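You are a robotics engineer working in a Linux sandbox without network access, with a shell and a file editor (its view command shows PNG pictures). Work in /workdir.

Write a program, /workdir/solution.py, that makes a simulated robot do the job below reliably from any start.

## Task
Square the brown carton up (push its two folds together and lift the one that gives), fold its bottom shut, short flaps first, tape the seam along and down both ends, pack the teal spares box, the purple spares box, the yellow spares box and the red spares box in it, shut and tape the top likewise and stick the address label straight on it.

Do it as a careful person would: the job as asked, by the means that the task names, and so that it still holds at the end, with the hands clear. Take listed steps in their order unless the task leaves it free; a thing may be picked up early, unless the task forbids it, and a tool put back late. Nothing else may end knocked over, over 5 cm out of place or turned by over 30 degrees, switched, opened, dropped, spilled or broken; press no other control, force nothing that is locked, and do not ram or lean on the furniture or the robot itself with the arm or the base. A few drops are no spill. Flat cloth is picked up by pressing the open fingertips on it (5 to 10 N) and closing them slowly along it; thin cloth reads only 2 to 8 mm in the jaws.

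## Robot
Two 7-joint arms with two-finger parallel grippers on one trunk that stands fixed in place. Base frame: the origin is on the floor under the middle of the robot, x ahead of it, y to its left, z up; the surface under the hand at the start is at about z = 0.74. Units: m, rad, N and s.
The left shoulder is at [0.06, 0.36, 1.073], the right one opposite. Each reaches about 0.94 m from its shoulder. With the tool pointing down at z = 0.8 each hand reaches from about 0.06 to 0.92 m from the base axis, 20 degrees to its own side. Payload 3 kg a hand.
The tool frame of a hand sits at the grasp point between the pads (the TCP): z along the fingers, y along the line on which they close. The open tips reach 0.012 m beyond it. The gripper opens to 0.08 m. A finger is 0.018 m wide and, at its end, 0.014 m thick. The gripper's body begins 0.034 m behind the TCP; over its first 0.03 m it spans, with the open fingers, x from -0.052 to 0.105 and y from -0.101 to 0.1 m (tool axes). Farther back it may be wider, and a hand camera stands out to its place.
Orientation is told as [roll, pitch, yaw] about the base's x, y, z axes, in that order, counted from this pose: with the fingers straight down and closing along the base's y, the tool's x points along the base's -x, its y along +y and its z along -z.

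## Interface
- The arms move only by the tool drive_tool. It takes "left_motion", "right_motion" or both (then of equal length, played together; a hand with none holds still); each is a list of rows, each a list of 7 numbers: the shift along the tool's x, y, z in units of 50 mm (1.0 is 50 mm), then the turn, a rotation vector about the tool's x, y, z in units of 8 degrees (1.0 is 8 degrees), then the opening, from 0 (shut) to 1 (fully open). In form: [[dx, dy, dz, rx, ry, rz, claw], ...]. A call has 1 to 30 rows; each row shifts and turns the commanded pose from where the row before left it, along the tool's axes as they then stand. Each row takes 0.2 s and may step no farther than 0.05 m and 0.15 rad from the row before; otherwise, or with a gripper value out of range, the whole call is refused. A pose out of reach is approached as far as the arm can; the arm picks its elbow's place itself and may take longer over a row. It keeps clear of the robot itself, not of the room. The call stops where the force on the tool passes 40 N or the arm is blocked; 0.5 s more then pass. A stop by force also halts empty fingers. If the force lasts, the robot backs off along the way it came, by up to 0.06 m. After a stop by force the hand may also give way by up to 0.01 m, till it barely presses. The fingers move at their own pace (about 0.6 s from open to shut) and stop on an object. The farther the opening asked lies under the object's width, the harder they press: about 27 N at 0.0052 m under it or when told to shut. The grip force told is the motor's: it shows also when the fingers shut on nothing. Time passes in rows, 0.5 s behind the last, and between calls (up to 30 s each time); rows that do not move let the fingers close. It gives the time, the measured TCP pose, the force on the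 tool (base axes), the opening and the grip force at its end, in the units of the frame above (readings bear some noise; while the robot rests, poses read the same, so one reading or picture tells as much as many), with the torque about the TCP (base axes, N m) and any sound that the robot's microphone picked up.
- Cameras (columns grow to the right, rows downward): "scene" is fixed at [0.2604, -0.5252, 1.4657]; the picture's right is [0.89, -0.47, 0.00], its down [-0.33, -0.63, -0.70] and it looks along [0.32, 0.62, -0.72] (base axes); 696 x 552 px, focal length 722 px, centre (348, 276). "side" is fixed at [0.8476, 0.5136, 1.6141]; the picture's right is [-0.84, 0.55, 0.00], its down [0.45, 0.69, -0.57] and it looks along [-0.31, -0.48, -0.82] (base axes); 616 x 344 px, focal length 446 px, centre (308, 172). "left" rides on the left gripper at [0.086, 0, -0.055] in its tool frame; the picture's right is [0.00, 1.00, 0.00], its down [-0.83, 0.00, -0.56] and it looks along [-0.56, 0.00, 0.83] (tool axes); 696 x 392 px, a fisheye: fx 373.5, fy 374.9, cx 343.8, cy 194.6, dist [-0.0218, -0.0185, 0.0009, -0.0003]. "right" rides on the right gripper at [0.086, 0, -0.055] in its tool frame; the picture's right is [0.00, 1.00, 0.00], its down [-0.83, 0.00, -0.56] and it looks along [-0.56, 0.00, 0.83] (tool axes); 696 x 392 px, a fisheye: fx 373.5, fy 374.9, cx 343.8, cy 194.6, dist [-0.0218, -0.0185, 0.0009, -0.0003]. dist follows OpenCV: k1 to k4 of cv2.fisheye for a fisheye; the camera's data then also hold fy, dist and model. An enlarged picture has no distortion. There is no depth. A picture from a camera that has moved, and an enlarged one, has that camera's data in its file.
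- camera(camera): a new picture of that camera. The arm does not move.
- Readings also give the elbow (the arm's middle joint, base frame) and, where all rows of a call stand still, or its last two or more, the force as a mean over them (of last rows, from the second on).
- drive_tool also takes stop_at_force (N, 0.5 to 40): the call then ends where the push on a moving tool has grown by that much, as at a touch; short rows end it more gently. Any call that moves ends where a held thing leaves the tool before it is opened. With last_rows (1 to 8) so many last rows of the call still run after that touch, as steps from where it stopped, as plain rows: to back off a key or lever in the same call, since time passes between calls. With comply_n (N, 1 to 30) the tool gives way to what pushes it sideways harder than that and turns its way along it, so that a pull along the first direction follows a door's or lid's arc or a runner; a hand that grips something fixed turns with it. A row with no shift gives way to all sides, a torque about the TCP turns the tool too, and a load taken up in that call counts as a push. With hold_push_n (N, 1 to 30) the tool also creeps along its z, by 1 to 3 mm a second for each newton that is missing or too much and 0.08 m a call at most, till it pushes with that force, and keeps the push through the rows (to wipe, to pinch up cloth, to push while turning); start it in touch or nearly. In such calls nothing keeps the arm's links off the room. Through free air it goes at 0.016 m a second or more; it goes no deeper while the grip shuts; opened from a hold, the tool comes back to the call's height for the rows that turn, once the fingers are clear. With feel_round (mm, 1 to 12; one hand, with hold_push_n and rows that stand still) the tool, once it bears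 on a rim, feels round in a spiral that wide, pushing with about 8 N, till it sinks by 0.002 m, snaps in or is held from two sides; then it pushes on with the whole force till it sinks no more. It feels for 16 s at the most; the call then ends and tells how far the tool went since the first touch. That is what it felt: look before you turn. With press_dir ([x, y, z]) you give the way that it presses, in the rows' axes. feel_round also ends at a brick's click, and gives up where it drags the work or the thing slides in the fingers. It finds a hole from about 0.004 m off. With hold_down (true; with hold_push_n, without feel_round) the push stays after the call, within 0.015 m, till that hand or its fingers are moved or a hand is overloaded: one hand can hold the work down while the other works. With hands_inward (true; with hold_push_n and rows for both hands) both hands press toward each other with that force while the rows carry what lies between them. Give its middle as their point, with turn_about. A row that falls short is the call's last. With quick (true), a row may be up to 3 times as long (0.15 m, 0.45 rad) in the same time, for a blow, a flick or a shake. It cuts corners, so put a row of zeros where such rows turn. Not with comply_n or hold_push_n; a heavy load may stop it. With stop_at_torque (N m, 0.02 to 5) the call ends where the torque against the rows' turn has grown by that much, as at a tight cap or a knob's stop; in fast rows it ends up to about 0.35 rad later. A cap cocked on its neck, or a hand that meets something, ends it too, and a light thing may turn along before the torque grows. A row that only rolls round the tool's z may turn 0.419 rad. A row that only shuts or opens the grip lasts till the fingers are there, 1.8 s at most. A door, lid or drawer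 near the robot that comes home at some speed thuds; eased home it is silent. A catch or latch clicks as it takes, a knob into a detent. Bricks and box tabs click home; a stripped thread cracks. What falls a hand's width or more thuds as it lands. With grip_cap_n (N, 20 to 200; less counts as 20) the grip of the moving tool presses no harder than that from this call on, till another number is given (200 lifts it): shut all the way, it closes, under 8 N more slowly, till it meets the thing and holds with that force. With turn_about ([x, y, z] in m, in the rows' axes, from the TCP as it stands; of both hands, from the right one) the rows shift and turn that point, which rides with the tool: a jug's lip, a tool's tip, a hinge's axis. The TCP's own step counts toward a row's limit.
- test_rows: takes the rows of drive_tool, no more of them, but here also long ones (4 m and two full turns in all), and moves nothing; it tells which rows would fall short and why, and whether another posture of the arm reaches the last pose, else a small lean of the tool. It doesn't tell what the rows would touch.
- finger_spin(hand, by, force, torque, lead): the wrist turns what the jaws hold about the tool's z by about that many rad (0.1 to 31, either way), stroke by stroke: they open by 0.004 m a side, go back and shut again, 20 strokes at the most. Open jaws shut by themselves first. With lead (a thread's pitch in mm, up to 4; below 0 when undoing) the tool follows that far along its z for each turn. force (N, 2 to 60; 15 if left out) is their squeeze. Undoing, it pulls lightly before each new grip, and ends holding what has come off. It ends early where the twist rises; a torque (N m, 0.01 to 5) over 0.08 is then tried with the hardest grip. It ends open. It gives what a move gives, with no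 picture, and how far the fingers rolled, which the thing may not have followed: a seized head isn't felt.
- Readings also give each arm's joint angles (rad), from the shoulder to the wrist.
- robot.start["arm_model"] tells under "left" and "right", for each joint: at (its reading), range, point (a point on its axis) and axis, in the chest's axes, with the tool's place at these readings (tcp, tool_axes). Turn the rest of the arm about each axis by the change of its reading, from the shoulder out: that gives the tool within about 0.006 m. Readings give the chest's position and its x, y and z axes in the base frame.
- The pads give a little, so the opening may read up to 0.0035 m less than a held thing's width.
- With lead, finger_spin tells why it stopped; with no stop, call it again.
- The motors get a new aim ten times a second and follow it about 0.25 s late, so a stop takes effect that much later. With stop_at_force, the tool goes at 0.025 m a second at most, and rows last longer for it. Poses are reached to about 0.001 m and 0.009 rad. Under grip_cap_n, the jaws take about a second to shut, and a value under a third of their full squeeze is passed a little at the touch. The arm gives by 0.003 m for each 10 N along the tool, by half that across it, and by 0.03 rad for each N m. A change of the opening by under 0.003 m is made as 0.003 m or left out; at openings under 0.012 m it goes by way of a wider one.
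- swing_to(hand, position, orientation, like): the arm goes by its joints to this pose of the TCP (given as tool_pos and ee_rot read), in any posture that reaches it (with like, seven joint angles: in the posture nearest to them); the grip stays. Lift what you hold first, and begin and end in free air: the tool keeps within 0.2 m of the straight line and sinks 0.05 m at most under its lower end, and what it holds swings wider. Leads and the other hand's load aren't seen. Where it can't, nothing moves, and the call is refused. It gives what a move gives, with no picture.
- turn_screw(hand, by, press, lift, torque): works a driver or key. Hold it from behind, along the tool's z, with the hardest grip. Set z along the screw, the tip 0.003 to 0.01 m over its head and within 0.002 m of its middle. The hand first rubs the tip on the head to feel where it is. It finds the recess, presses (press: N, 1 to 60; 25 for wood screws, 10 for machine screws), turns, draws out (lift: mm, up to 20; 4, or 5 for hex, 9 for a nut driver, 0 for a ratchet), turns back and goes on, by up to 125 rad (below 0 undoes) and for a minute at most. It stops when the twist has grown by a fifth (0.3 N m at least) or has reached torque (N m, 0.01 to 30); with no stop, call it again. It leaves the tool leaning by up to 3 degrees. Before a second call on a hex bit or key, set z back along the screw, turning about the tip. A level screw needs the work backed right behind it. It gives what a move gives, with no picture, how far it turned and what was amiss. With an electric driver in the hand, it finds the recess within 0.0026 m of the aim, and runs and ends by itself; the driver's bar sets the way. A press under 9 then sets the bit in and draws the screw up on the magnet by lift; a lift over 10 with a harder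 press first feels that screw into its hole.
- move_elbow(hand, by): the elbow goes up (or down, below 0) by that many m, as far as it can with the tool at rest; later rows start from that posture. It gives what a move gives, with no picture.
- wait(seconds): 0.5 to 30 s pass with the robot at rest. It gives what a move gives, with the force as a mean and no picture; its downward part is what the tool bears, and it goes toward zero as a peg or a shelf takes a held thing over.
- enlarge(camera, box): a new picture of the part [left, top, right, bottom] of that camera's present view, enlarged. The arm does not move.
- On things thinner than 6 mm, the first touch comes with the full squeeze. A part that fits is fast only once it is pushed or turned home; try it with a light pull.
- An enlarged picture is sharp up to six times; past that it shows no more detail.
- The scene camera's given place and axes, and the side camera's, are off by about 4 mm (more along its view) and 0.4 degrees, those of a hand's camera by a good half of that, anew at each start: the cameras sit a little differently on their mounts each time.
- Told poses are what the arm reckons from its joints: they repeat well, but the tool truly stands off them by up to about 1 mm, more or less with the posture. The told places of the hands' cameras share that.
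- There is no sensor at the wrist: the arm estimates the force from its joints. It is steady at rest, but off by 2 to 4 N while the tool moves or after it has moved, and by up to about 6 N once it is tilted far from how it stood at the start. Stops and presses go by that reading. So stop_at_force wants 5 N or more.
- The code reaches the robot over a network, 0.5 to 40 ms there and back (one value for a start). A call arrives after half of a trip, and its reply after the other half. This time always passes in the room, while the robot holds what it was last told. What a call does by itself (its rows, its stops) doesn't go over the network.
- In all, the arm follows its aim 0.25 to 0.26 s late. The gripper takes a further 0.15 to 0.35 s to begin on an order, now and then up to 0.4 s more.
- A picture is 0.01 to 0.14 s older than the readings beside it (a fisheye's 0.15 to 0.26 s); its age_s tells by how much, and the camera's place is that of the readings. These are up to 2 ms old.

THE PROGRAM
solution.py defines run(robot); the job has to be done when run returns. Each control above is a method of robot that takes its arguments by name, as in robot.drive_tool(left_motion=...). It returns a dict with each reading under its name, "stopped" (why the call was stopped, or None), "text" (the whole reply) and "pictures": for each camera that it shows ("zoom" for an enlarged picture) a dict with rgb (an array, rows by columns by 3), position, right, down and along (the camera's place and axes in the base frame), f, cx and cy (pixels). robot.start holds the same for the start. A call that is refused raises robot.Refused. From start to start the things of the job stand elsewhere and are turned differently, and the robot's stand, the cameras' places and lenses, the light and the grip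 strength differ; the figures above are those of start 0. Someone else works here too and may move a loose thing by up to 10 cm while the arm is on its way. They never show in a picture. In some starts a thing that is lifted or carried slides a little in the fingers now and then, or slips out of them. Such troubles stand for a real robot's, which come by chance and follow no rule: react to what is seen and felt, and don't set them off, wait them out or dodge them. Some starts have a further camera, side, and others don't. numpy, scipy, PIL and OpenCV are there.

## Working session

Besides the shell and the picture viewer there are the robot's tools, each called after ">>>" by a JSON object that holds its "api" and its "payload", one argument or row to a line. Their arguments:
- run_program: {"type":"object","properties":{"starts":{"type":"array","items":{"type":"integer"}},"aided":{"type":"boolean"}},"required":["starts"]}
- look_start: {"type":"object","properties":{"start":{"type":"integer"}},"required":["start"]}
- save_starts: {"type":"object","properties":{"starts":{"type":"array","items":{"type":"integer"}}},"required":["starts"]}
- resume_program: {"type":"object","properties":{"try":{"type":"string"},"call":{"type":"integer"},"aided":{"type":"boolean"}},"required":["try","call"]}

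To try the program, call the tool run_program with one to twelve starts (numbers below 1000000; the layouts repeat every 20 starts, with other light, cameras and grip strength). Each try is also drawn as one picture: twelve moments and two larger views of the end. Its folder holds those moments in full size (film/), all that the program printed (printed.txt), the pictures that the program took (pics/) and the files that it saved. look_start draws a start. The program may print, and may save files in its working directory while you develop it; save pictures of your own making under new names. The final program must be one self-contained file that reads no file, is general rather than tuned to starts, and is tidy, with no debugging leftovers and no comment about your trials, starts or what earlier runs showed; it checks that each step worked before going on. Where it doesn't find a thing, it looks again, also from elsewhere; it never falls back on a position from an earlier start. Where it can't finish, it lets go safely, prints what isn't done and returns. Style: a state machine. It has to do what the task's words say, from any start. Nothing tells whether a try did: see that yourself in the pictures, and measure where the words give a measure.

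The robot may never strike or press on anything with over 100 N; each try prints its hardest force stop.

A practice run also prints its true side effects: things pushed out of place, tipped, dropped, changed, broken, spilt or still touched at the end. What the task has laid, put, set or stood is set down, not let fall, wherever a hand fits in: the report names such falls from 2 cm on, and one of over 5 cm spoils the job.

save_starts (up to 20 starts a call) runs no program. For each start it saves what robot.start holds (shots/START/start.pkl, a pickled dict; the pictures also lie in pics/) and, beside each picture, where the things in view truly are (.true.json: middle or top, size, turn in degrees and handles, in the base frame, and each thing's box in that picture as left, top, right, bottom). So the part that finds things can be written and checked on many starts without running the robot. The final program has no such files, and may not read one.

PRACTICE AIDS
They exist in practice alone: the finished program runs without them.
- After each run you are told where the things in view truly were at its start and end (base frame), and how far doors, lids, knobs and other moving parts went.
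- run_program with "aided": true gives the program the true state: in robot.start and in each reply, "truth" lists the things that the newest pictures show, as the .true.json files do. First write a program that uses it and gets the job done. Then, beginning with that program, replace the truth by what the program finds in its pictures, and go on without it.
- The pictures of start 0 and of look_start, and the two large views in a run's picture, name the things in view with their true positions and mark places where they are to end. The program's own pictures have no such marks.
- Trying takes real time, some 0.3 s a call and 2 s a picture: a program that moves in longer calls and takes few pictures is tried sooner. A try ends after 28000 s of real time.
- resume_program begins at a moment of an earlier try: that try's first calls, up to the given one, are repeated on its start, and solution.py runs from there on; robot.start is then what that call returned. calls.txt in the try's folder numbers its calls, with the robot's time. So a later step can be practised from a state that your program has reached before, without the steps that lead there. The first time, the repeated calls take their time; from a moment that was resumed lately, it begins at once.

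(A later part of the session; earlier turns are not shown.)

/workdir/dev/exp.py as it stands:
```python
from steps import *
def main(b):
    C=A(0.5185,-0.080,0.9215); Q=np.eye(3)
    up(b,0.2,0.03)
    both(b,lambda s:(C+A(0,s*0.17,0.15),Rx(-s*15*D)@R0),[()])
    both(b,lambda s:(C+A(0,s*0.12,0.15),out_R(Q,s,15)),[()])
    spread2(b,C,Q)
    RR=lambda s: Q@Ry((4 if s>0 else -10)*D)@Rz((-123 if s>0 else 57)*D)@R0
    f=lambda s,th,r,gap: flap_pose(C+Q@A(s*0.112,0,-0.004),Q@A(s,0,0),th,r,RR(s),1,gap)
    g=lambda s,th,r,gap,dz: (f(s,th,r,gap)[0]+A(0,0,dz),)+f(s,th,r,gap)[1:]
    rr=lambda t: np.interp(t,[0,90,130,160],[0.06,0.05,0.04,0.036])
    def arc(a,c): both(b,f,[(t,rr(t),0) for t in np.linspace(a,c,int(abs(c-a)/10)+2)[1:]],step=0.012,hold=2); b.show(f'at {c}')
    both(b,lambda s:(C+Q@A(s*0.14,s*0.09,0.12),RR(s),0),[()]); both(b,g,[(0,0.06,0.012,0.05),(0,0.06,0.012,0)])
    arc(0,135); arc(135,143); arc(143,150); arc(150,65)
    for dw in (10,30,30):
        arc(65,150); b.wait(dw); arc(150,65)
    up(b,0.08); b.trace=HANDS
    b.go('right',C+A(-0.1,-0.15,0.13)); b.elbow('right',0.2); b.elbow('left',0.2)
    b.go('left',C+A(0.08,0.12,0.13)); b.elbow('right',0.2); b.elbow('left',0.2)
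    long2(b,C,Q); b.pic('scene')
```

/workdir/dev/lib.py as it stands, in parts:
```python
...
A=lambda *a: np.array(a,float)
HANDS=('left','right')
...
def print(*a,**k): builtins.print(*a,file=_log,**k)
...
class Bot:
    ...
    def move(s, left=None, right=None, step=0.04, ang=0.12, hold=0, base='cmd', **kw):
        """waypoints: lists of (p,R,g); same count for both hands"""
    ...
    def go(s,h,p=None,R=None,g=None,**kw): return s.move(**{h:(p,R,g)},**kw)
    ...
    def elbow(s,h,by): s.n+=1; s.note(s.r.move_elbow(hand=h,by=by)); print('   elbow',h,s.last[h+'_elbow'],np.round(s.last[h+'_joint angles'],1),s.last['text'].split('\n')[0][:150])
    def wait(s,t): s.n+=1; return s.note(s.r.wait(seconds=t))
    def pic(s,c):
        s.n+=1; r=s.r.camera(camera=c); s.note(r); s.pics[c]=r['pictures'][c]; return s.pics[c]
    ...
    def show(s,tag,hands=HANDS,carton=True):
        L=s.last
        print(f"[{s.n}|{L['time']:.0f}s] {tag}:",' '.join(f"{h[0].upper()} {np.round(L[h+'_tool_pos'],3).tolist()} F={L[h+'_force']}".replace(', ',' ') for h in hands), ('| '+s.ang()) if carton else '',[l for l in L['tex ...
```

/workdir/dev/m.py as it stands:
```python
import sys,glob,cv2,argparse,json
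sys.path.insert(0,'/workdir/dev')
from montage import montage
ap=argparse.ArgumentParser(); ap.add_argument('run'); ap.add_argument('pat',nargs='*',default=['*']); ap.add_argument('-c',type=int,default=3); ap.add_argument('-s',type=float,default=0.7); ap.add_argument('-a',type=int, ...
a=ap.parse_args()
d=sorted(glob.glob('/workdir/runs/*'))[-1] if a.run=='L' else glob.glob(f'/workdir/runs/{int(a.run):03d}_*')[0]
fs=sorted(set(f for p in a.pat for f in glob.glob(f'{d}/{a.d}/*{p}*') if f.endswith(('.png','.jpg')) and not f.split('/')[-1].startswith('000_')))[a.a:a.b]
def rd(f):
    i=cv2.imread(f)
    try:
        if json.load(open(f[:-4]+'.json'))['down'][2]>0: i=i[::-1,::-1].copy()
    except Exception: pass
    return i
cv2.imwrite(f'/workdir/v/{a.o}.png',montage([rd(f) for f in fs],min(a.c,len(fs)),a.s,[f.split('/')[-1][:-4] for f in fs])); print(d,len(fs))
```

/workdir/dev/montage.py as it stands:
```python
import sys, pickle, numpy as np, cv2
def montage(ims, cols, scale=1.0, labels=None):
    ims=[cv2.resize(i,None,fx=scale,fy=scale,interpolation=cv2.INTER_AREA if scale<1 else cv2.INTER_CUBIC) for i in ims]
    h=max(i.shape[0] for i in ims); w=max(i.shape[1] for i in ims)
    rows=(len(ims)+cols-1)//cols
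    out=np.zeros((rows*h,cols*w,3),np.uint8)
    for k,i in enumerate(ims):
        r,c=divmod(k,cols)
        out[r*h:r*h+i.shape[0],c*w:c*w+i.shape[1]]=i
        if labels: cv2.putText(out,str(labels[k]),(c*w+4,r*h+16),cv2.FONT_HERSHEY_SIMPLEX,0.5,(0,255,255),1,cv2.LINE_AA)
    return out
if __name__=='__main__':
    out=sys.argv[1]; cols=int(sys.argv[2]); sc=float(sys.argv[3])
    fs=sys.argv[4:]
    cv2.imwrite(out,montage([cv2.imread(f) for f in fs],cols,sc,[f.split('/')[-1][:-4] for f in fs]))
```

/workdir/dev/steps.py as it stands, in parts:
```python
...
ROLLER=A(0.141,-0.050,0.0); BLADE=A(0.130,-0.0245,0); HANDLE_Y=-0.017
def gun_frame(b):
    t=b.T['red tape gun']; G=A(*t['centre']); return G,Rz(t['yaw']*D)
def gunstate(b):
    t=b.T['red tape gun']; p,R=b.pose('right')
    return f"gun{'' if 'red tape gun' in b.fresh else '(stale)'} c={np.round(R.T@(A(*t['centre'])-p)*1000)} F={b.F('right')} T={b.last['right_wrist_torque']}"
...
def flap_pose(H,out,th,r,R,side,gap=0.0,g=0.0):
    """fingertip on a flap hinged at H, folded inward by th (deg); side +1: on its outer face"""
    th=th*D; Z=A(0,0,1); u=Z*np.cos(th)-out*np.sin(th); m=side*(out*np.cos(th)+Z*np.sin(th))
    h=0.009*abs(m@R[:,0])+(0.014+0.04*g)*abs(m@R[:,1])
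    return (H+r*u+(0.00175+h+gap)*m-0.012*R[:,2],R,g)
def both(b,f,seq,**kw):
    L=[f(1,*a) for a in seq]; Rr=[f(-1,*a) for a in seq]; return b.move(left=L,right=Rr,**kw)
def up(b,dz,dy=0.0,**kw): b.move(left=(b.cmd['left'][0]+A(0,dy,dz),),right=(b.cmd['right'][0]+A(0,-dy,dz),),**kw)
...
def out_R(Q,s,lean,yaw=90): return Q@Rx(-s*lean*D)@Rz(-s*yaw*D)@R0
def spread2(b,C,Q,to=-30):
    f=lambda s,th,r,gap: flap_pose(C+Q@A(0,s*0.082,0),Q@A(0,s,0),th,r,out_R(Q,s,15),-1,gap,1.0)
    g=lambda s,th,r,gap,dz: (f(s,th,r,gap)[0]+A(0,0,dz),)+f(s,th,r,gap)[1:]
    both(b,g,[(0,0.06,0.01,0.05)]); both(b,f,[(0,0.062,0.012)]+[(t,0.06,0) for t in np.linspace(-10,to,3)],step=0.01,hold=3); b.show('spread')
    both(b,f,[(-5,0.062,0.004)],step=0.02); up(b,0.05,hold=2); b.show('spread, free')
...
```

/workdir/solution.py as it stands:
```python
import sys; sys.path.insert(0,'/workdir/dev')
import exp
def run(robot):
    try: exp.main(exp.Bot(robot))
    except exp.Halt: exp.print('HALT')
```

```bash
cd /workdir; dev/L | sed 's/lt[=?].*C=/C=/'; python3 dev/m.py L scene -c 3 -s 0.7 -a 1
```

```text
== /workdir/runs/036_start19
[5|127s] spread: L [0.519 0.024 0.993] F=[-0.7 -7.6 3.8] R [0.519 -0.184 0.992] F=[2.0 5.9 3.4] | rw=89.3 lw=89.3 bw=90.7 lb=0 rb=0.3 fb=-28.1 bb=-28 C=[0.518, 0.002, 0.871] yaw -180.0 tilt 90 
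[7|129s] spread, free: L [0.518 -0.004 1.047] F=[-1.6 0.4 -0.3] R [0.519 -0.156 1.047] F=[0.4 -0.2 0.7] | rw=89.3 lw=89.3 bw=90.7 lb=0 rb=0.3 fb=-10.8 bb=-10.8 C=[0.518, 0.002, 0.871] yaw -180.0 tilt 90 
[10|139s] at 135: L [0.59 -0.082 0.914] F=[-5.7 1.0 5.2] R [0.445 -0.08 0.914] F=[6.2 -1.1 3.4] | rw=87.7 lw=87.7 bw=92.3 lb=129.9 rb=124.9 fb=-10.8 bb=-10.8 C=[0.52, 0.001, 0.871] yaw 179.0 tilt 90 
[11|140s] at 143: L [0.593 -0.082 0.911] F=[-5.5 -0.4 6.0] R [0.442 -0.08 0.911] F=[6.0 -1.0 4.0] | rw=87.7 lw=87.7 bw=92.3 lb=138.4 rb=132.3 fb=-10.8 bb=-10.8 C=[0.52, 0.002, 0.871] yaw 179.0 tilt 90 
[12|141s] at 150: L [0.596 -0.082 0.909] F=[-5.3 0.9 5.7] R [0.439 -0.08 0.908] F=[3.6 -1.7 5.1] | rw=87.4 lw=87.4 bw=92.6 lb=146.7 rb=141 fb=-10.8 bb=-10.8 C=[0.52, 0.002, 0.871] yaw 179.0 tilt 90 
[13|144s] at 65: L [0.587 -0.08 0.96] F=[-1.7 0.0 -0.2] R [0.449 -0.081 0.958] F=[1.9 -0.7 0.4] | rw=87.6 lw=87.6 bw=92.4 lb=78.7 rb=75.4 fb=-10.8 bb=-10.8 C=[0.521, 0.003, 0.871] yaw 179.0 tilt 90 
[14|147s] at 150: L [0.597 -0.082 0.908] F=[-5.1 -1.4 5.9] R [0.439 -0.08 0.908] F=[4.7 -0.2 4.3] | rw=87.4 lw=87.4 bw=92.6 lb=146.3 rb=141.8 fb=-10.8 bb=-10.9 C=[0.521, 0.003, 0.871] yaw 179.0 tilt 90 
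[16|160s] at 65: L [0.586 -0.081 0.96] F=[-1.5 0.2 -1.2] R [0.45 -0.081 0.957] F=[0.8 0.6 1.2] | rw=87.6 lw=87.6 bw=92.4 lb=89.2 rb=86.1 fb=-10.8 bb=-10.8 C=[0.522, 0.003, 0.871] yaw 179.0 tilt 90 
[17|163s] at 150: L [0.597 -0.081 0.908] F=[-5.2 -1.1 6.0] R [0.439 -0.08 0.908] F=[3.6 0.4 5.8] | rw=87.2 lw=87.2 bw=92.8 lb=145.3 rb=144.1 fb=-10.8 bb=-10.8 C=[0.523, 0.002, 0.871] yaw 179.0 tilt 90 
[19|196s] at 65: L [0.586 -0.081 0.96] F=[-1.0 -0.3 -1.1] R [0.449 -0.081 0.958] F=[1.8 -0.1 -0.6] | rw=87.6 lw=87.6 bw=92.4 lb=93.6 rb=93.9 fb=-10.7 bb=-10.8 C=[0.523, 0.003, 0.871] yaw 179.0 tilt 90 
[20|199s] at 150: L [0.597 -0.082 0.908] F=[-4.8 0.5 5.9] R [0.439 -0.08 0.907] F=[3.4 -0.7 6.2] | rw=87.3 lw=87.3 bw=92.7 lb=145.5 rb=145.4 fb=-10.7 bb=-10.8 C=[0.523, 0.003, 0.871] yaw 179.0 tilt 90 
[22|232s] at 65: L [0.586 -0.081 0.96] F=[-1.0 0.2 -1.0] R [0.45 -0.081 0.958] F=[2.3 -0.4 -0.2] | rw=87.6 lw=87.6 bw=92.4 lb=93.3 rb=93.6 fb=-10.7 bb=-10.8 C=[0.524, 0.004, 0.871] yaw 178.0 tilt 90 
   call 24 l p=[0.59 -0.08 1.04] el=[0.37 0.33 1.16] q=[-0.2 1.3 1.7 1.4 -1.3 1.8 -0.9] r p=[0.42 -0.23 1.05] el=[0.07 -0.58 1.31] q=[-1.8 0.9 2.3 2.7 -0.8 1.1 -0.0]
   elbow right [-0.015, -0.4539, 1.377] [-2.5  0.6  2.8  2.7 -0.3  0.9 -0.4] time: 235.7
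   elbow left [0.258, 0.2522, 1.309] [ 0.3  0.5  0.4  1.4 -0.2  1.3 -1.4] time: 238.1
   call 27 l p=[0.6 0.04 1.05] el=[0.22 0.3 1.35] q=[0.2 0.3 0.4 1.7 -0.1 1.2 -1.6] r p=[0.42 -0.23 1.05] el=[-0.02 -0.45 1.38] q=[-2.5 0.6 2.8 2.7 -0.3 0.9 -0.4]
   elbow right [-0.015, -0.4539, 1.377] [-2.5  0.6  2.8  2.7 -0.3  0.9 -0.4] time: 241.0
   elbow left [0.2221, 0.301, 1.3501] [ 0.2  0.3  0.4  1.7 -0.1  1.2 -1.6] time: 241.8
   call 30 l p=[0.6 0.04 1.04] el=[0.22 0.3 1.35] q=[0.2 0.3 0.4 1.7 -0.1 1.2 -1.6] r p=[0.44 -0.2 1.04] el=[0.02 -0.44 1.39] q=[-2.3 0.5 2.8 2.7 -0.3 0.8 -0.3]
   call 31 l p=[0.52 0.06 1.03] el=[0.12 0.32 1.39] q=[0.0 -0.0 0.5 2.3 0.9 0.8 -1.7] r p=[0.52 -0.22 1.03] el=[0.12 -0.55 1.33] q=[-1.7 0.7 1.8 2.5 -0.1 0.7 -1.3]
   call 32 l p=[0.52 0.05 0.99] el=[0.15 0.32 1.38] q=[0.0 0.1 0.5 2.3 0.9 0.7 -1.8] r p=[0.52 -0.21 0.99] el=[0.15 -0.54 1.33] q=[-1.5 0.7 1.7 2.5 -0.1 0.6 -1.4]
   call 34 l p=[0.52 -0.03 0.98] el=[0.19 0.3 1.37] q=[0.2 0.2 0.5 2.2 0.7 0.5 -1.5] r p=[0.52 -0.13 0.98] el=[0.18 -0.49 1.35] q=[-1.3 0.5 1.6 2.5 -0.0 0.5 -1.3]
[34|250s] long 45: L [0.519 -0.026 0.976] F=[0.0 2.9 4.8] R [0.518 -0.135 0.976] F=[2.6 -2.4 3.7] | rw? lw=87.6 bw=92.4 lb=89.2 rb=88.6 fb=42.3 bb=42.6 C=[0.523, 0.001, 0.871] yaw 180.0 tilt 90 
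   call 36 l p=[0.52 -0.04 0.94] el=[0.21 0.29 1.35] q=[0.2 0.3 0.5 2.2 0.6 0.5 -1.4] r p=[0.52 -0.12 0.94] el=[0.21 -0.45 1.35] q=[-1.1 0.5 1.4 2.5 -0.0 0.4 -1.2]
[36|252s] long 90: L [0.518 -0.044 0.943] F=[0.4 -4.6 7.8] R [0.518 -0.117 0.942] F=[0.1 2.7 6.2] | rw? lw=87.6 bw=92.4 lb=89.6 rb=89.6 fb=85.4 bb=86 C=[0.523, 0.001, 0.871] yaw 180.0 tilt 90 
   call 37 l p=[0.52 -0.04 0.94] el=[0.21 0.29 1.35] q=[0.2 0.3 0.5 2.2 0.6 0.5 -1.4] r p=[0.52 -0.12 0.94] el=[0.21 -0.45 1.35] q=[-1.0 0.5 1.4 2.4 -0.0 0.4 -1.2]
STOP stopped in row 5 (right hand): the force on the tool passed its limit at 43 N (the reading
HALT
/workdir/runs/036_start19 3
```

View /workdir/v/m.png

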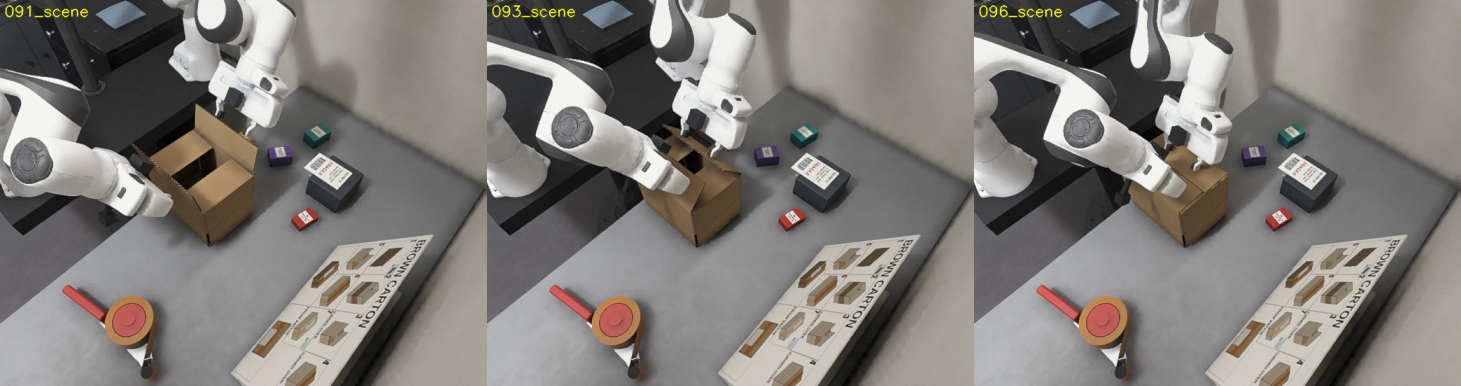

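```bash
cd /workdir; ls v; for d in runs/0[01]*; do echo $d $(ls $d/pics | grep -c png) $(grep -l -i gun $d/solution.py $d/log.txt $d/printed.txt 2>/dev/null | xargs -n1 basename 2>/dev/null); done
```

```text
m.png
runs/002_start0 9 printed.txt
runs/003_start0 12
runs/004_start0 16
runs/005_start19 12
runs/006_start19 8
runs/007_start19 7
runs/008_start19 7
runs/009_start19 8
runs/010_start19 4
runs/011_start19 6
runs/012_start19 18 solution.py log.txt
runs/013_start19 6
runs/014_start19 6
runs/015_start19 7
runs/015_start39 7
runs/016_start19 9
runs/017_start19 6
runs/018_start19 9
runs/019_start19 5
```

```bash
cd /workdir; cat runs/012_start19/log.txt | cut -c1-200 | head -40; ls runs/004_start0/pics runs/003_start0/pics runs/012_start19/pics | grep png | tr '\n' ' '; python3 dev/m.py 12 -c 6 -s 0.45
```

```text
gun c_in_tool=[-60.  17.   1.] h=[34. -0.  0.] F=[ 1.   0.6 -0.1] T=[0.0, 0.06, 0.02] w=0.056 gf=0.0
gun c_in_tool=[-60.  17.  -0.] h=[33.  0. -0.] F=[ 0.5 -0.2 -0.5] T=[0.21, 0.19, -0.01] w=0.0218 gf=35.7
gun c_in_tool=[-60.  17.  -1.] h=[34.  0.  0.] F=[ 1.3 -1.6 -3.7] T=[0.14, 0.52, -0.01] w=0.0218 gf=36.0
gun c_in_tool=[-61.  18.   0.] h=[33. -0.  0.] F=[ 1.3 -0.2 -3.5] T=[-0.1, 0.52, 0.11] w=0.0218 gf=36.3
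gun c_in_tool=[-60.  18.  -0.] h=[33.  0.  0.] F=[ 2.6  1.1 -1.4] T=[-0.02, 0.31, 0.08] w=0.0218 gf=35.3
gun c_in_tool=[-60.  17.   0.] h=[33.  0.  0.] F=[ 2.5  0.9 -2.5] T=[0.1, 0.2, -0.06] w=0.0218 gf=35.9
STOP stopped in row 1 (right hand): the force on the tool changed by as much as was asked; the 
gun c_in_tool=[-60.  17.   0.] h=[34. -0.  0.] F=[ 1.4  1.2 -2.6] T=[0.08, 0.22, -0.06] w=0.0218 gf=36.1 [ 0.6196 -0.2007  0.7645]
gun c_in_tool=[-60.  18.   0.] h=[33. -0.  0.] F=[1.3 1.8 3.3] T=[0.17, 0.41, -0.07] w=0.0218 gf=36.2
0.6 gun c_in_tool=[-60.  17.  -0.] h=[33. -0. -0.] F=[3.3 1.  4.3] T=[0.16, 0.31, 0.02] w=0.0218 gf=35.5
0.57 gun c_in_tool=[-60.  18.  -0.] h=[33. -0. -0.] F=[4.5 1.2 5.5] T=[-0.03, 0.44, 0.13] w=0.0218 gf=35.9
0.53 gun c_in_tool=[-60.  17.  -0.] h=[33.  0. -0.] F=[3.3 1.5 4.6] T=[0.32, 0.41, 0.06] w=0.0218 gf=35.7
lift gun c_in_tool=[-60.  18.  -0.] h=[33.  0. -0.] F=[ 2.1  1.5 -2.8] T=[0.06, 0.42, -0.09] w=0.0218 gf=36.3
['brown carton', 'teal spares box', 'brown carton inside', 'purple spares box', 'yellow spares box', 'red spares box', 'address label', 'brown carton back wall', 'brown carton back top flap', 'brown c
time: 29.6
left_tool_pos: [0.5702, 0.0691, 0.9761]
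left_ee_rot: [0.005, -0.787, -1.571]
left_force: [0.2, -1.7, 1.3]
left_mean force: [0.17, -1.66, 1.21]
left_wrist_torque: [0.34, 0.25, -0.09]
left_grip_width: 0.08
left_gripper_force: 0.1
left_joint angles: [0.429, 0.182, -0.051, 2.192, 1.152, 0.812, -2.046]
left_elbow: [0.187, 0.3058, 1.3692]
right_tool_pos: [0.5631, -0.1997, 0.9931]
right_ee_rot: [1.19, 1.566, -0.379]
right_force: [2.1, 1.5, -2.8]
right_mean force: [2.09, 1.24, -2.82]
right_wrist_torque: [0.06, 0.42, -0.09]
right_grip_width: 0.0218
right_gripper_force: 36.3
right_joint angles: [-0.106, 0.33, 0.005, 2.238, 1.482, 1.623, 0.565]
right_elbow: [0.2391, -0.3791, 1.345]
right joints allow a turn about the tool's z of: [1.396, -4.189]
chest position: [0.0, -0.0001, 1.0731]
chest axes: [[1.0, 0.0, 0.0], [0.0, 1.0, 0.0], [0.0, 0.0, 1.0]]
000_left.png 000_right.png 000_scene.png 000_side.png 002_right.png 003_zoom.png 004_zoom.png 006_right.png 010_right.png 011_zoom.png 016_right.png 018_left.png 000_left.png 000_right.png 000_scene.png 000_side.png 002_right.png 003_zoom.png 005_right.png 006_zoom.png 010_right.png 011_zoom.png 013_right.png 014_zoom.png 019_right.png 020_zoom.png 023_right.png 024_zoom.png 000_left.png 000_right.png 000_scene.png 000_side.png 005_zoom.png 010_left.png 011_zoom.png 016_left.png 017_zoom.png 019_left.png 020_zoom.png 022_left.png 023_zoom.png 026_left.png 027_zoom.png 029_left.png 030_zoom.png 031_zoom.png /workdir/runs/012_start19 14
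```

View /workdir/v/m.png

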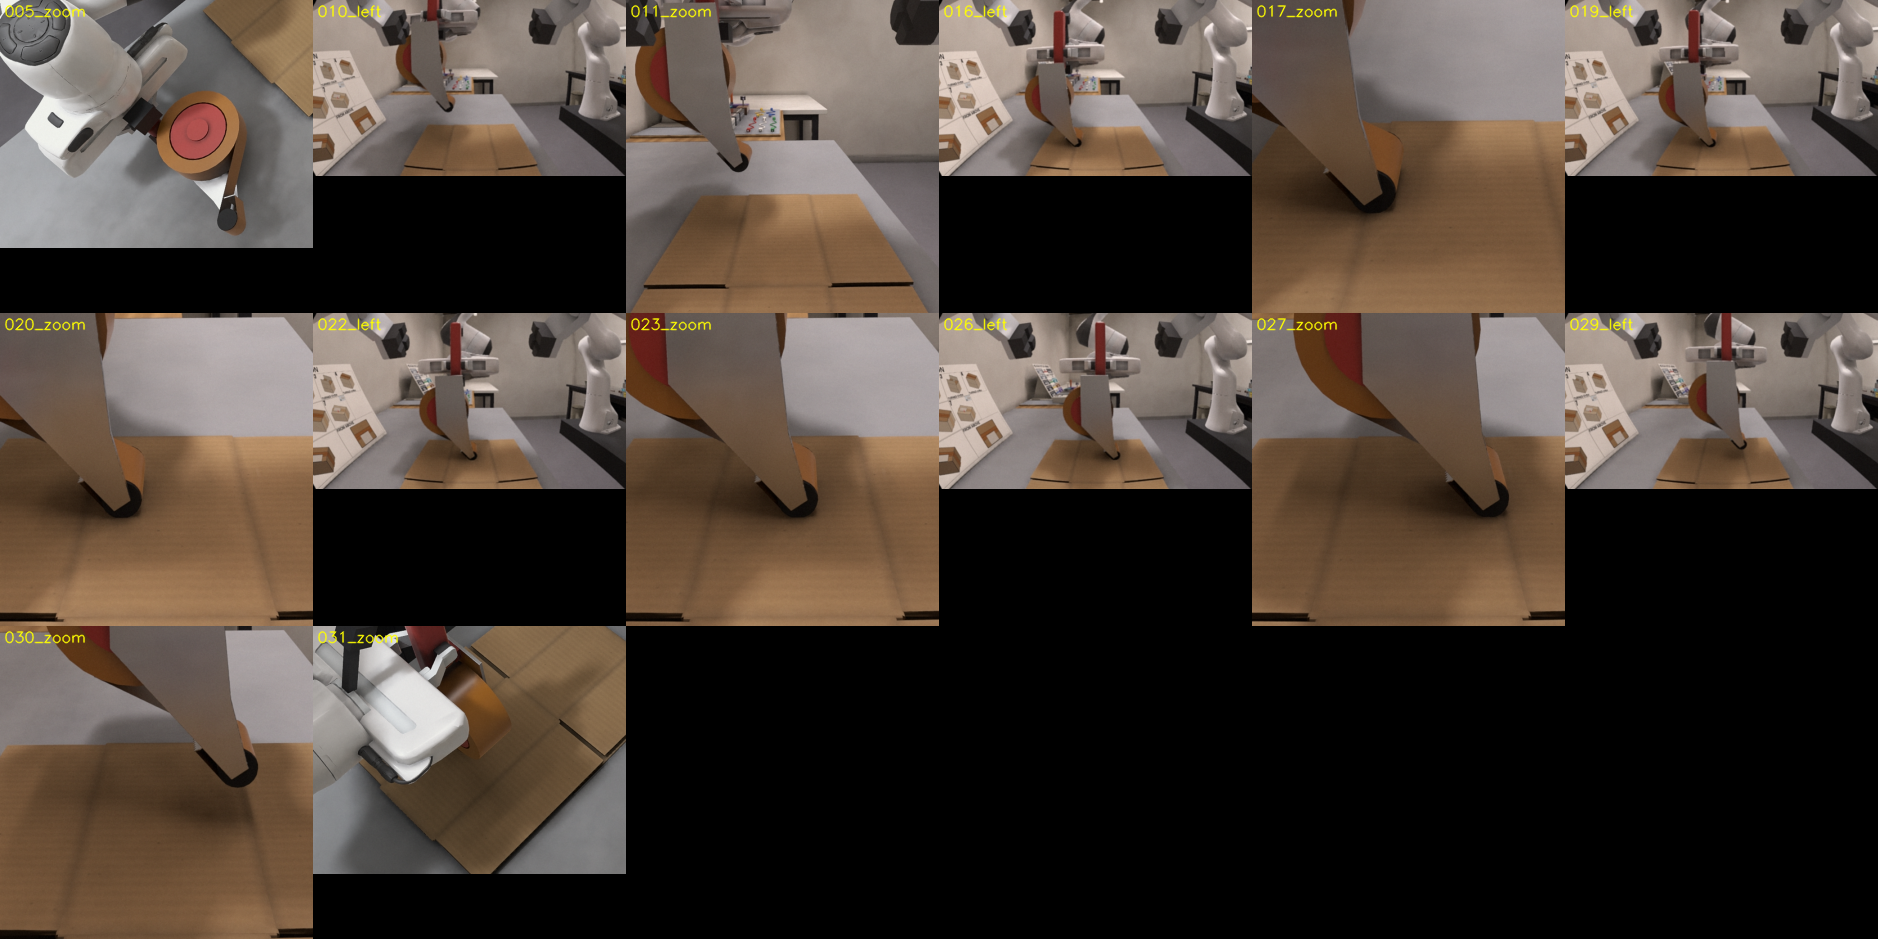

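```bash
cd /workdir; python3 dev/m.py 4 zoom -c 3 -s 0.8
```

```text
/workdir/runs/004_start0 6
```

View /workdir/v/m.png

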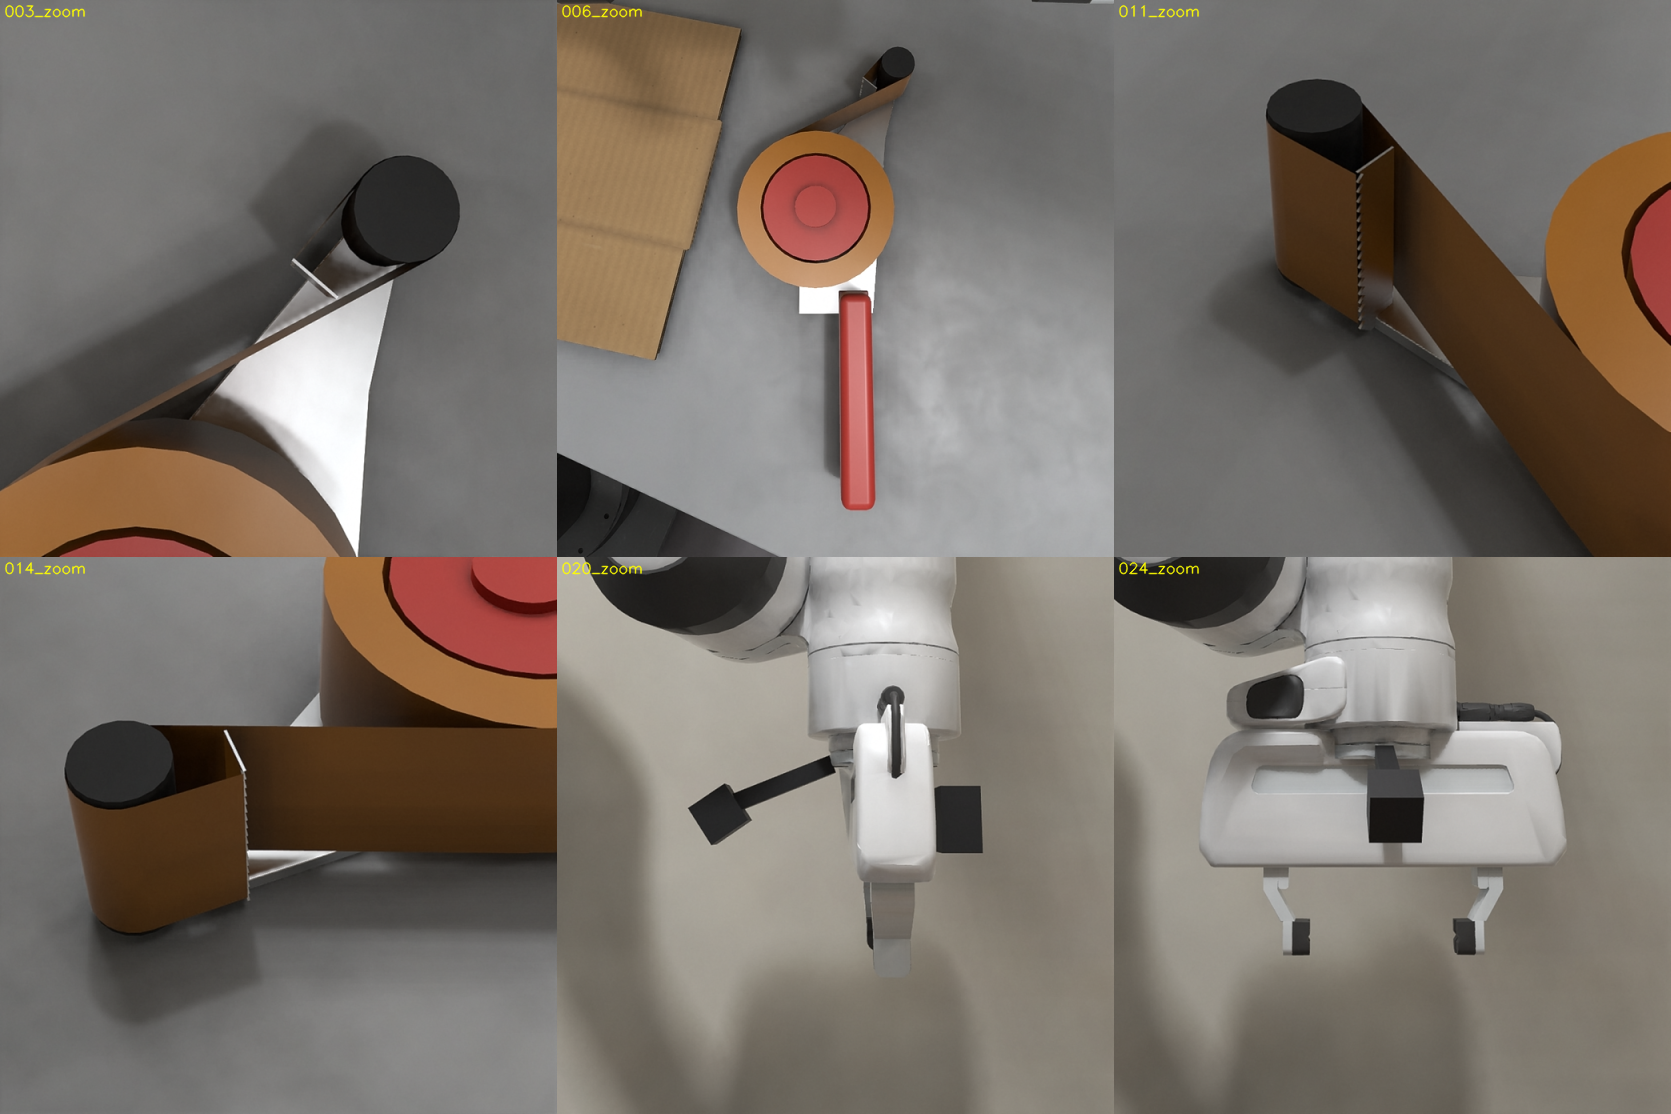

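```bash
cd /workdir; cat >> dev/steps.py <<'E'

def short3(b,C,Q,to=150,dwell=20):
    RR=lambda s: Q@Ry((4 if s>0 else -10)*D)@Rz((-123 if s>0 else 57)*D)@R0
    f=lambda s,th,r,gap: flap_pose(C+Q@A(s*0.112,0,-0.004),Q@A(s,0,0),th,r,RR(s),1,gap)
    g=lambda s,th,r,gap,dz: (f(s,th,r,gap)[0]+A(0,0,dz),)+f(s,th,r,gap)[1:]
    rr=lambda t: np.interp(t,[0,90,130,160],[0.06,0.05,0.04,0.036])
    def arc(a,c): both(b,f,[(t,rr(t),0) for t in np.linspace(a,c,int(abs(c-a)/10)+2)[1:]],step=0.012,hold=2); b.show(f'at {c}')
    both(b,lambda s:(C+Q@A(s*0.14,s*0.09,0.12),RR(s),0),[()]); both(b,g,[(0,0.06,0.012,0.05),(0,0.06,0.012,0)])
    arc(0,to); b.wait(dwell); arc(to,70); up(b,0.08)
    b.go('right',C+Q@A(-0.1,-0.15,0.13)); b.elbow('right',0.2); b.elbow('left',0.2)
def long3(b,C,Q,dwell=20,th0=-20,to=91):
    def f(s,th,r,gap): return flap_pose(C+Q@A(0,s*0.082,0),Q@A(0,s,0),th,r,out_R(Q,s,np.interp(th,[0,90],[35,28])),1,gap,1.0)
    b.go('left',C+Q@A(0.08,0.12,0.13))
    both(b,lambda s:(C+Q@A(0,s*0.14,0.11),f(s,th0,0.06,0)[1],1.0),[()])
    rr=lambda t: np.interp(t,[th0,0,90],[0.065,0.058,0.05])
    both(b,f,[(th0,0.065,0.012)]+[(t,rr(t),0) for t in np.linspace(th0,to,16)],step=0.012,hold=2); b.show('long in')
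    b.wait(dwell); up(b,0.08,0.01,step=0.01,hold=2); b.show('long free')
GRIP=A(-0.06,-0.017,0)
def gun_pose(P,phi,Q=np.eye(3)):
    phi=phi*D; gx=Q@A(np.sin(phi),0,-np.cos(phi)); gy=Q@A(np.cos(phi),0,np.sin(phi)); gz=np.cross(gx,gy)
    d=ROLLER-GRIP
    return (P-d[0]*gx-d[1]*gy,np.stack([-gx,gy,-gz],1),0)
def take_gun(b):
    G,Qg=gun_frame(b); R=Qg@R0; p=G+Qg@GRIP
    b.move(right=[(p+A(0,0,0.25),R,0.7)]); b.elbow('right',0.2)
    b.move(right=[(p+A(0,0,0.03),)]); b.move(right=[(p,)],step=0.01,hold=1); b.move(right=[(p,R,0)],hold=4); print(gunstate(b))
    b.move(right=[(p+A(0,0,0.05),)],step=0.015); b.move(right=[(p+A(0,0,0.3),)]); return p,R
E
cat > dev/exp.py <<'E'
from steps import *
def main(b):
    C=A(0.5185,-0.080,0.9215); Q=np.eye(3)
    up(b,0.2,0.03)
    both(b,lambda s:(C+A(0,s*0.17,0.15),Rx(-s*15*D)@R0),[()])
    both(b,lambda s:(C+A(0,s*0.12,0.15),out_R(Q,s,15)),[()])
    spread2(b,C,Q); short3(b,C,Q); long3(b,C,Q); b.pic('scene')
    b.trace=HANDS
    up(b,0.05,0.08); take_gun(b)
    C=A(0.521,-0.080,0.9235)
    R=Rx(-15*D)@Ry(-10*D)@R0
    b.move(left=[(C+A(-0.03,0.02,0.12),R,0.7)])
    b.move(left=[(C+A(-0.03,0,0.06),Ry(-10*D)@R0,0.7),(C+A(-0.03,0,0.012),)],step=0.01,hold=2); b.show('hold')
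    b.move(right=[gun_pose(A(0.66,-0.30,0.88),0)]);b.show('gun'); b.pic('scene')
    b.move(right=[gun_pose(A(0.67,-0.08,0.88),0)]);b.show('gun'); b.pic('scene'); print(gunstate(b))
E
```

```text
(no output)
```

>>> {"api": "resume_program", "payload": {
  "try": "029_start19",
  "call": 35,
  "aided": true
}}

```text
start 19: the program crashed; ended at 201 s after 23 calls; force stops 0; side effects: none; picture: runs/037_start19/film.png
truly, at the start (base frame, m): brown carton middle [0.573, -0.035, 0.742], turned -90.0 degrees; teal spares box middle [0.604, 0.352, 0.76], turned 169.0 degrees; brown carton inside top [0.528, -0.035, 0.823], turned -90.0 degrees; purple spares box middle [0.569, 0.201, 0.761], turned 141.0 degrees; yellow spares box middle [0.436, 0.169, 0.756], turned 78.0 degrees; red spares box middle [0.763, 0.076, 0.752], turned 166.0 degrees; address label middle [0.73, 0.215, 0.815], turned -90.0 degrees; brown carton back wall middle [0.573, -0.195, 0.751], turned to 178.0 degrees (shut 90.0, open 0.0); brown carton back top flap middle [0.664, -0.195, 0.751], turned to 0.0 degrees (shut 90.0, open 0.0); brown carton back bottom flap middle [0.482, -0.195, 0.751], turned to 0.0 degrees (shut 90.0, open 0.0); brown carton front top flap middle [0.664, -0.035, 0.742], turned to 0.0 degrees (shut 90.0, open 0.0); brown carton left wall middle [0.573, -0.005, 0.748], turned to 2.0 degrees (shut 90.0, open 0.0); brown carton left top flap middle [0.66, -0.005, 0.748], turned to 0.0 degrees (shut 90.0, open 0.0); red tape gun middle [0.604, -0.441, 0.769], turned 10.0 degrees; brown carton front bottom flap middle [0.482, -0.035, 0.742], turned to 0.0 degrees (shut 90.0, open 0.0); brown carton left bottom flap middle [0.486, -0.005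, 0.748], turned to 0.0 degrees (shut 90.0, open 0.0)
truly, at the end (base frame, m): brown carton middle [0.517, 0.002, 0.871], turned 180.0 degrees; teal spares box middle [0.604, 0.352, 0.76], turned 169.0 degrees; brown carton inside top [0.517, -0.08, 0.916], turned 180.0 degrees; purple spares box middle [0.569, 0.201, 0.761], turned 141.0 degrees; yellow spares box middle [0.436, 0.169, 0.756], turned 78.0 degrees; red spares box middle [0.763, 0.076, 0.752], turned 166.0 degrees; address label middle [0.73, 0.215, 0.815], turned -90.0 degrees; brown carton back bottom flap middle [0.516, -0.13, 0.948], turned to 51.1 degrees (shut 90.0, open 0.0); brown carton front bottom flap middle [0.517, -0.03, 0.948], turned to 51.4 degrees (shut 90.0, open 0.0); brown carton back wall middle [0.516, -0.162, 0.871], turned to 90.4 degrees (shut 90.0, open 0.0); brown carton left bottom flap middle [0.588, -0.08, 0.918], turned to 90.2 degrees (shut 90.0, open 0.0); brown carton right bottom flap middle [0.445, -0.08, 0.92], turned to 87.5 degrees (shut 90.0, open 0.0); brown carton left wall middle [0.628, -0.08, 0.871], turned to 89.6 degrees (shut 90.0, open 0.0); brown carton front top flap middle [0.517, 0.002, 0.78], turned to 0.8 degrees (shut 90.0, open 0.0); brown carton back top flap middle [0.516, -0.161, 0.78], turned to 0.7 degrees (shut 90.0, open 0.0); brown carton left top flap middle [0.628, -0.08, 0.784], turned to 0.0 degrees (shut 90.0, open 0.0)
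truly, parts that move: brown carton back wall turns from 90 (shut) to 0 (open) degrees: 178 at the start, 90.3 to 178 on the way, 90.4 at the end; brown carton back top flap turns from 90 (shut) to 0 (open) degrees: 0 at the start, 0 to 0.7 on the way, 0.7 at the end; brown carton back bottom flap turns from 90 (shut) to 0 (open) degrees: 0 at the start, -28 to 87 on the way, 51.1 at the end; brown carton front top flap turns from 90 (shut) to 0 (open) degrees: 0 at the start, 0 to 0.9 on the way, 0.8 at the end; brown carton left wall turns from 90 (shut) to 0 (open) degrees: 2 at the start, 2 to 89.7 on the way, 89.6 at the end; brown carton left top flap turns from 90 (shut) to 0 (open) degrees: 0 at the start, 0 to 0 on the way, 0 at the end; brown carton front bottom flap turns from 90 (shut) to 0 (open) degrees: 0 at the start, -28.1 to 87.3 on the way, 51.4 at the end; brown carton left bottom flap turns from 90 (shut) to 0 (open) degrees: 0 at the start, 0 to 148.3 on the way, 90.2 at the end
Traceback (most recent call last):
  File "solution.py", line 4, in run
    try: exp.main(exp.Bot(robot))
         ~~~~~~~~^^^^^^^^^^^^^^^^
  File "/workdir/dev/exp.py", line 9, in main
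    up(b,0.05,0.08); take_gun(b)
                     ~~~~~~~~^^^
  File "/workdir/dev/steps.py", line 183, in take_gun
    G,Qg=gun_frame(b); R=Qg@R0; p=G+Qg@GRIP
         ~~~~~~~~~^^^
  File "/workdir/dev/steps.py", line 11, in gun_frame
    t=b.T['red tape gun']; G=A(*t['centre']); return G,Rz(t['yaw']*D)
      ~~~^^^^^^^^^^^^^^^^
KeyError: 'red tape gun'
```

```bash
cd /workdir; dev/L | sed 's/lt[=?].*C=/C=/'; python3 dev/m.py L scene -c 3 -s 0.8 -a 1; tail -3 runs/$(ls runs|tail -1)/calls.txt
```

```text
== /workdir/runs/037_start19
[5|127s] spread: L [0.519 0.024 0.993] F=[-0.7 -7.6 3.8] R [0.519 -0.184 0.992] F=[2.0 5.9 3.4] | rw=89.3 lw=89.3 bw=90.7 lb=0 rb=0.3 fb=-28.1 bb=-28 C=[0.518, 0.002, 0.871] yaw -180.0 tilt 90 
[7|129s] spread, free: L [0.518 -0.004 1.047] F=[-1.6 0.4 -0.3] R [0.519 -0.156 1.047] F=[0.4 -0.2 0.7] | rw=89.3 lw=89.3 bw=90.7 lb=0 rb=0.3 fb=-10.8 bb=-10.8 C=[0.518, 0.002, 0.871] yaw -180.0 tilt 90 
[10|139s] at 150: L [0.596 -0.082 0.908] F=[-5.3 -0.6 4.2] R [0.44 -0.08 0.908] F=[5.2 -0.5 3.8] | rw=88.3 lw=88.3 bw=91.7 lb=147.5 rb=138.2 fb=-10.8 bb=-10.8 C=[0.518, 0.002, 0.871] yaw 179.0 tilt 90 
[12|163s] at 70: L [0.584 -0.081 0.954] F=[-1.7 -0.3 0.1] R [0.452 -0.08 0.952] F=[1.5 -0.6 0.1] | rw=87.7 lw=87.7 bw=92.3 lb=90.3 rb=84.4 fb=-10.8 bb=-10.8 C=[0.52, 0.003, 0.871] yaw 179.0 tilt 90 
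   elbow right [-0.0621, -0.331, 1.3748] [ 0.  -0.6  0.4  2.7  0.2  0.8 -0.8] time: 165.9
   elbow left [0.25, 0.2431, 1.3119] [ 0.4  0.5  0.3  1.5 -0.1  1.2 -1.4] time: 168.4
[19|177s] long in: L [0.518 -0.045 0.942] F=[1.4 -5.2 8.6] R [0.519 -0.116 0.942] F=[2.4 3.7 6.8] | rw=89.6 lw=89.6 bw=90.4 lb=90.2 rb=89.5 fb=86.5 bb=86.6 C=[0.517, 0.002, 0.871] yaw 180.0 tilt 90 
[21|200s] long free: L [0.518 -0.032 1.019] F=[0.4 -0.5 0.2] R [0.518 -0.128 1.018] F=[1.5 0.5 -0.5] | rw=89.6 lw=89.6 bw=90.4 lb=90.2 rb=87.5 fb=51.4 bb=51.1 C=[0.517, 0.002, 0.871] yaw 180.0 tilt 90 
   call 23 l p=[0.52 0.05 1.07] el=[0.11 0.33 1.39] q=[0.2 -0.1 0.3 2.2 0.6 0.8 -1.5] r p=[0.52 -0.21 1.07] el=[0.07 -0.36 1.4] q=[0.3 -0.2 -0.1 2.4 0.6 1.0 -1.7]
/workdir/runs/037_start19 1
56 199.8 s drive_tool
57 199.9 s camera
58 201.2 s drive_tool
```

View /workdir/v/m.png

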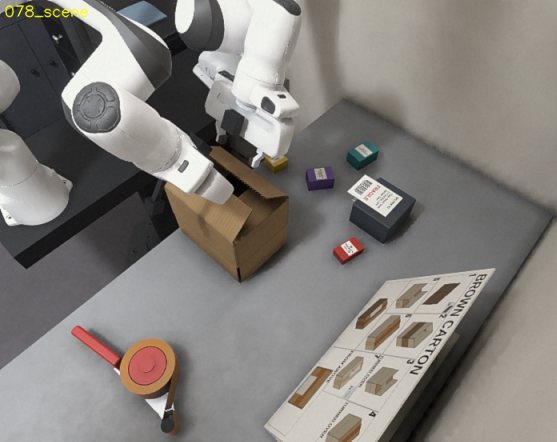

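```bash
cd /workdir; cat > dev/exp.py <<'E'
from steps import *
def main(b):
    b.T['red tape gun']=dict(centre=[0.604,-0.441,0.769],yaw=10.0)
    b.trace=HANDS
    take_gun(b)
    C=A(0.517,-0.080,0.9235)
    R=Rx(-15*D)@Ry(-10*D)@R0
    b.move(left=[(C+A(-0.03,0.02,0.12),R,0.7)])
    b.move(left=[(C+A(-0.03,0,0.06),Ry(-10*D)@R0,0.7),(C+A(-0.03,0,0.011),)],step=0.01,hold=2); b.show('hold')
    b.move(right=[gun_pose(A(0.66,-0.30,0.88),0)]);b.show('gun'); b.pic('scene')
    b.move(right=[gun_pose(A(0.67,-0.08,0.88),0)]);b.show('gun'); b.pic('scene'); print(gunstate(b))
E
```

```text
(no output)
```

>>> {"api": "resume_program", "payload": {
  "try": "037_start19",
  "call": 58,
  "aided": true
}}

```text
start 19: the program ran to its end; ended at 226 s after 13 calls; force stops 0; side effects: spares back bottom is still touched; spares front bottom is still touched; sc gun is still touched; picture: runs/038_start19/film.png
truly, at the start (base frame, m): brown carton middle [0.573, -0.035, 0.742], turned -90.0 degrees; teal spares box middle [0.604, 0.352, 0.76], turned 169.0 degrees; brown carton inside top [0.528, -0.035, 0.823], turned -90.0 degrees; purple spares box middle [0.569, 0.201, 0.761], turned 141.0 degrees; yellow spares box middle [0.436, 0.169, 0.756], turned 78.0 degrees; red spares box middle [0.763, 0.076, 0.752], turned 166.0 degrees; address label middle [0.73, 0.215, 0.815], turned -90.0 degrees; brown carton back wall middle [0.573, -0.195, 0.751], turned to 178.0 degrees (shut 90.0, open 0.0); brown carton back top flap middle [0.664, -0.195, 0.751], turned to 0.0 degrees (shut 90.0, open 0.0); brown carton back bottom flap middle [0.482, -0.195, 0.751], turned to 0.0 degrees (shut 90.0, open 0.0); brown carton front top flap middle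 [0.664, -0.035, 0.742], turned to 0.0 degrees (shut 90.0, open 0.0); brown carton left wall middle [0.573, -0.005, 0.748], turned to 2.0 degrees (shut 90.0, open 0.0); brown carton left top flap middle [0.66, -0.005, 0.748], turned to 0.0 degrees (shut 90.0, open 0.0); red tape gun middle [0.604, -0.441, 0.769], turned 10.0 degrees; brown carton front bottom flap middle [0.482, -0.035, 0.742], turned to 0.0 degrees (shut 90.0, open 0.0); brown carton left bottom flap middle [0.486, -0.005, 0.748], turned to 0.0 degrees (shut 90.0, open 0.0)
truly, at the end (base frame, m): brown carton middle [0.517, 0.002, 0.871], turned 180.0 degrees; teal spares box middle [0.604, 0.352, 0.76], turned 169.0 degrees; brown carton inside top [0.517, -0.08, 0.916], turned 180.0 degrees; purple spares box middle [0.569, 0.201, 0.761], turned 141.0 degrees; yellow spares box middle [0.436, 0.169, 0.756], turned 78.0 degrees; red spares box middle [0.763, 0.076, 0.752], turned 166.0 degrees; address label middle [0.73, 0.215, 0.815], turned -90.0 degrees; brown carton right bottom flap middle [0.445, -0.08, 0.918], turned to 89.7 degrees (shut 90.0, open 0.0); brown carton back bottom flap middle [0.516, -0.121, 0.922], turned to 89.8 degrees (shut 90.0, open 0.0); brown carton front bottom flap middle [0.517, -0.039, 0.922], turned to 90.0 degrees (shut 90.0, open 0.0); red tape gun middle [0.721, -0.079, 1.02], turned 74.0 degrees; brown carton left bottom flap middle [0.587, -0.08, 0.918], turned to 90.2 degrees (shut 90.0, open 0.0); brown carton back wall middle [0.515, -0.162, 0.871], turned to 90.5 degrees (shut 90.0, open 0.0); brown carton left wall middle [0.628, -0.081, 0.871], turned to 89.5 degrees (shut 90.0, open 0.0); brown carton back top flap middle [0.515, -0.161, 0.78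], turned to 1.0 degrees (shut 90.0, open 0.0); brown carton front top flap middle [0.517, 0.001, 0.78], turned to 0.7 degrees (shut 90.0, open 0.0)
truly, parts that move: brown carton back wall turns from 90 (shut) to 0 (open) degrees: 178 at the start, 90.3 to 178 on the way, 90.5 at the end; brown carton back top flap turns from 90 (shut) to 0 (open) degrees: 0 at the start, 0 to 1 on the way, 1 at the end; brown carton back bottom flap turns from 90 (shut) to 0 (open) degrees: 0 at the start, -28 to 89.8 on the way, 89.8 at the end; brown carton front top flap turns from 90 (shut) to 0 (open) degrees: 0 at the start, 0 to 0.9 on the way, 0.7 at the end; brown carton left wall turns from 90 (shut) to 0 (open) degrees: 2 at the start, 2 to 89.7 on the way, 89.5 at the end; brown carton left top flap turns from 90 (shut) to 0 (open) degrees: 0 at the start, 0 to 0 on the way, 0 at the end; brown carton front bottom flap turns from 90 (shut) to 0 (open) degrees: 0 at the start, -28.1 to 90 on the way, 90 at the end; brown carton left bottom flap turns from 90 (shut) to 0 (open) degrees: 0 at the start, 0 to 148.3 on the way, 90.2 at the end
```

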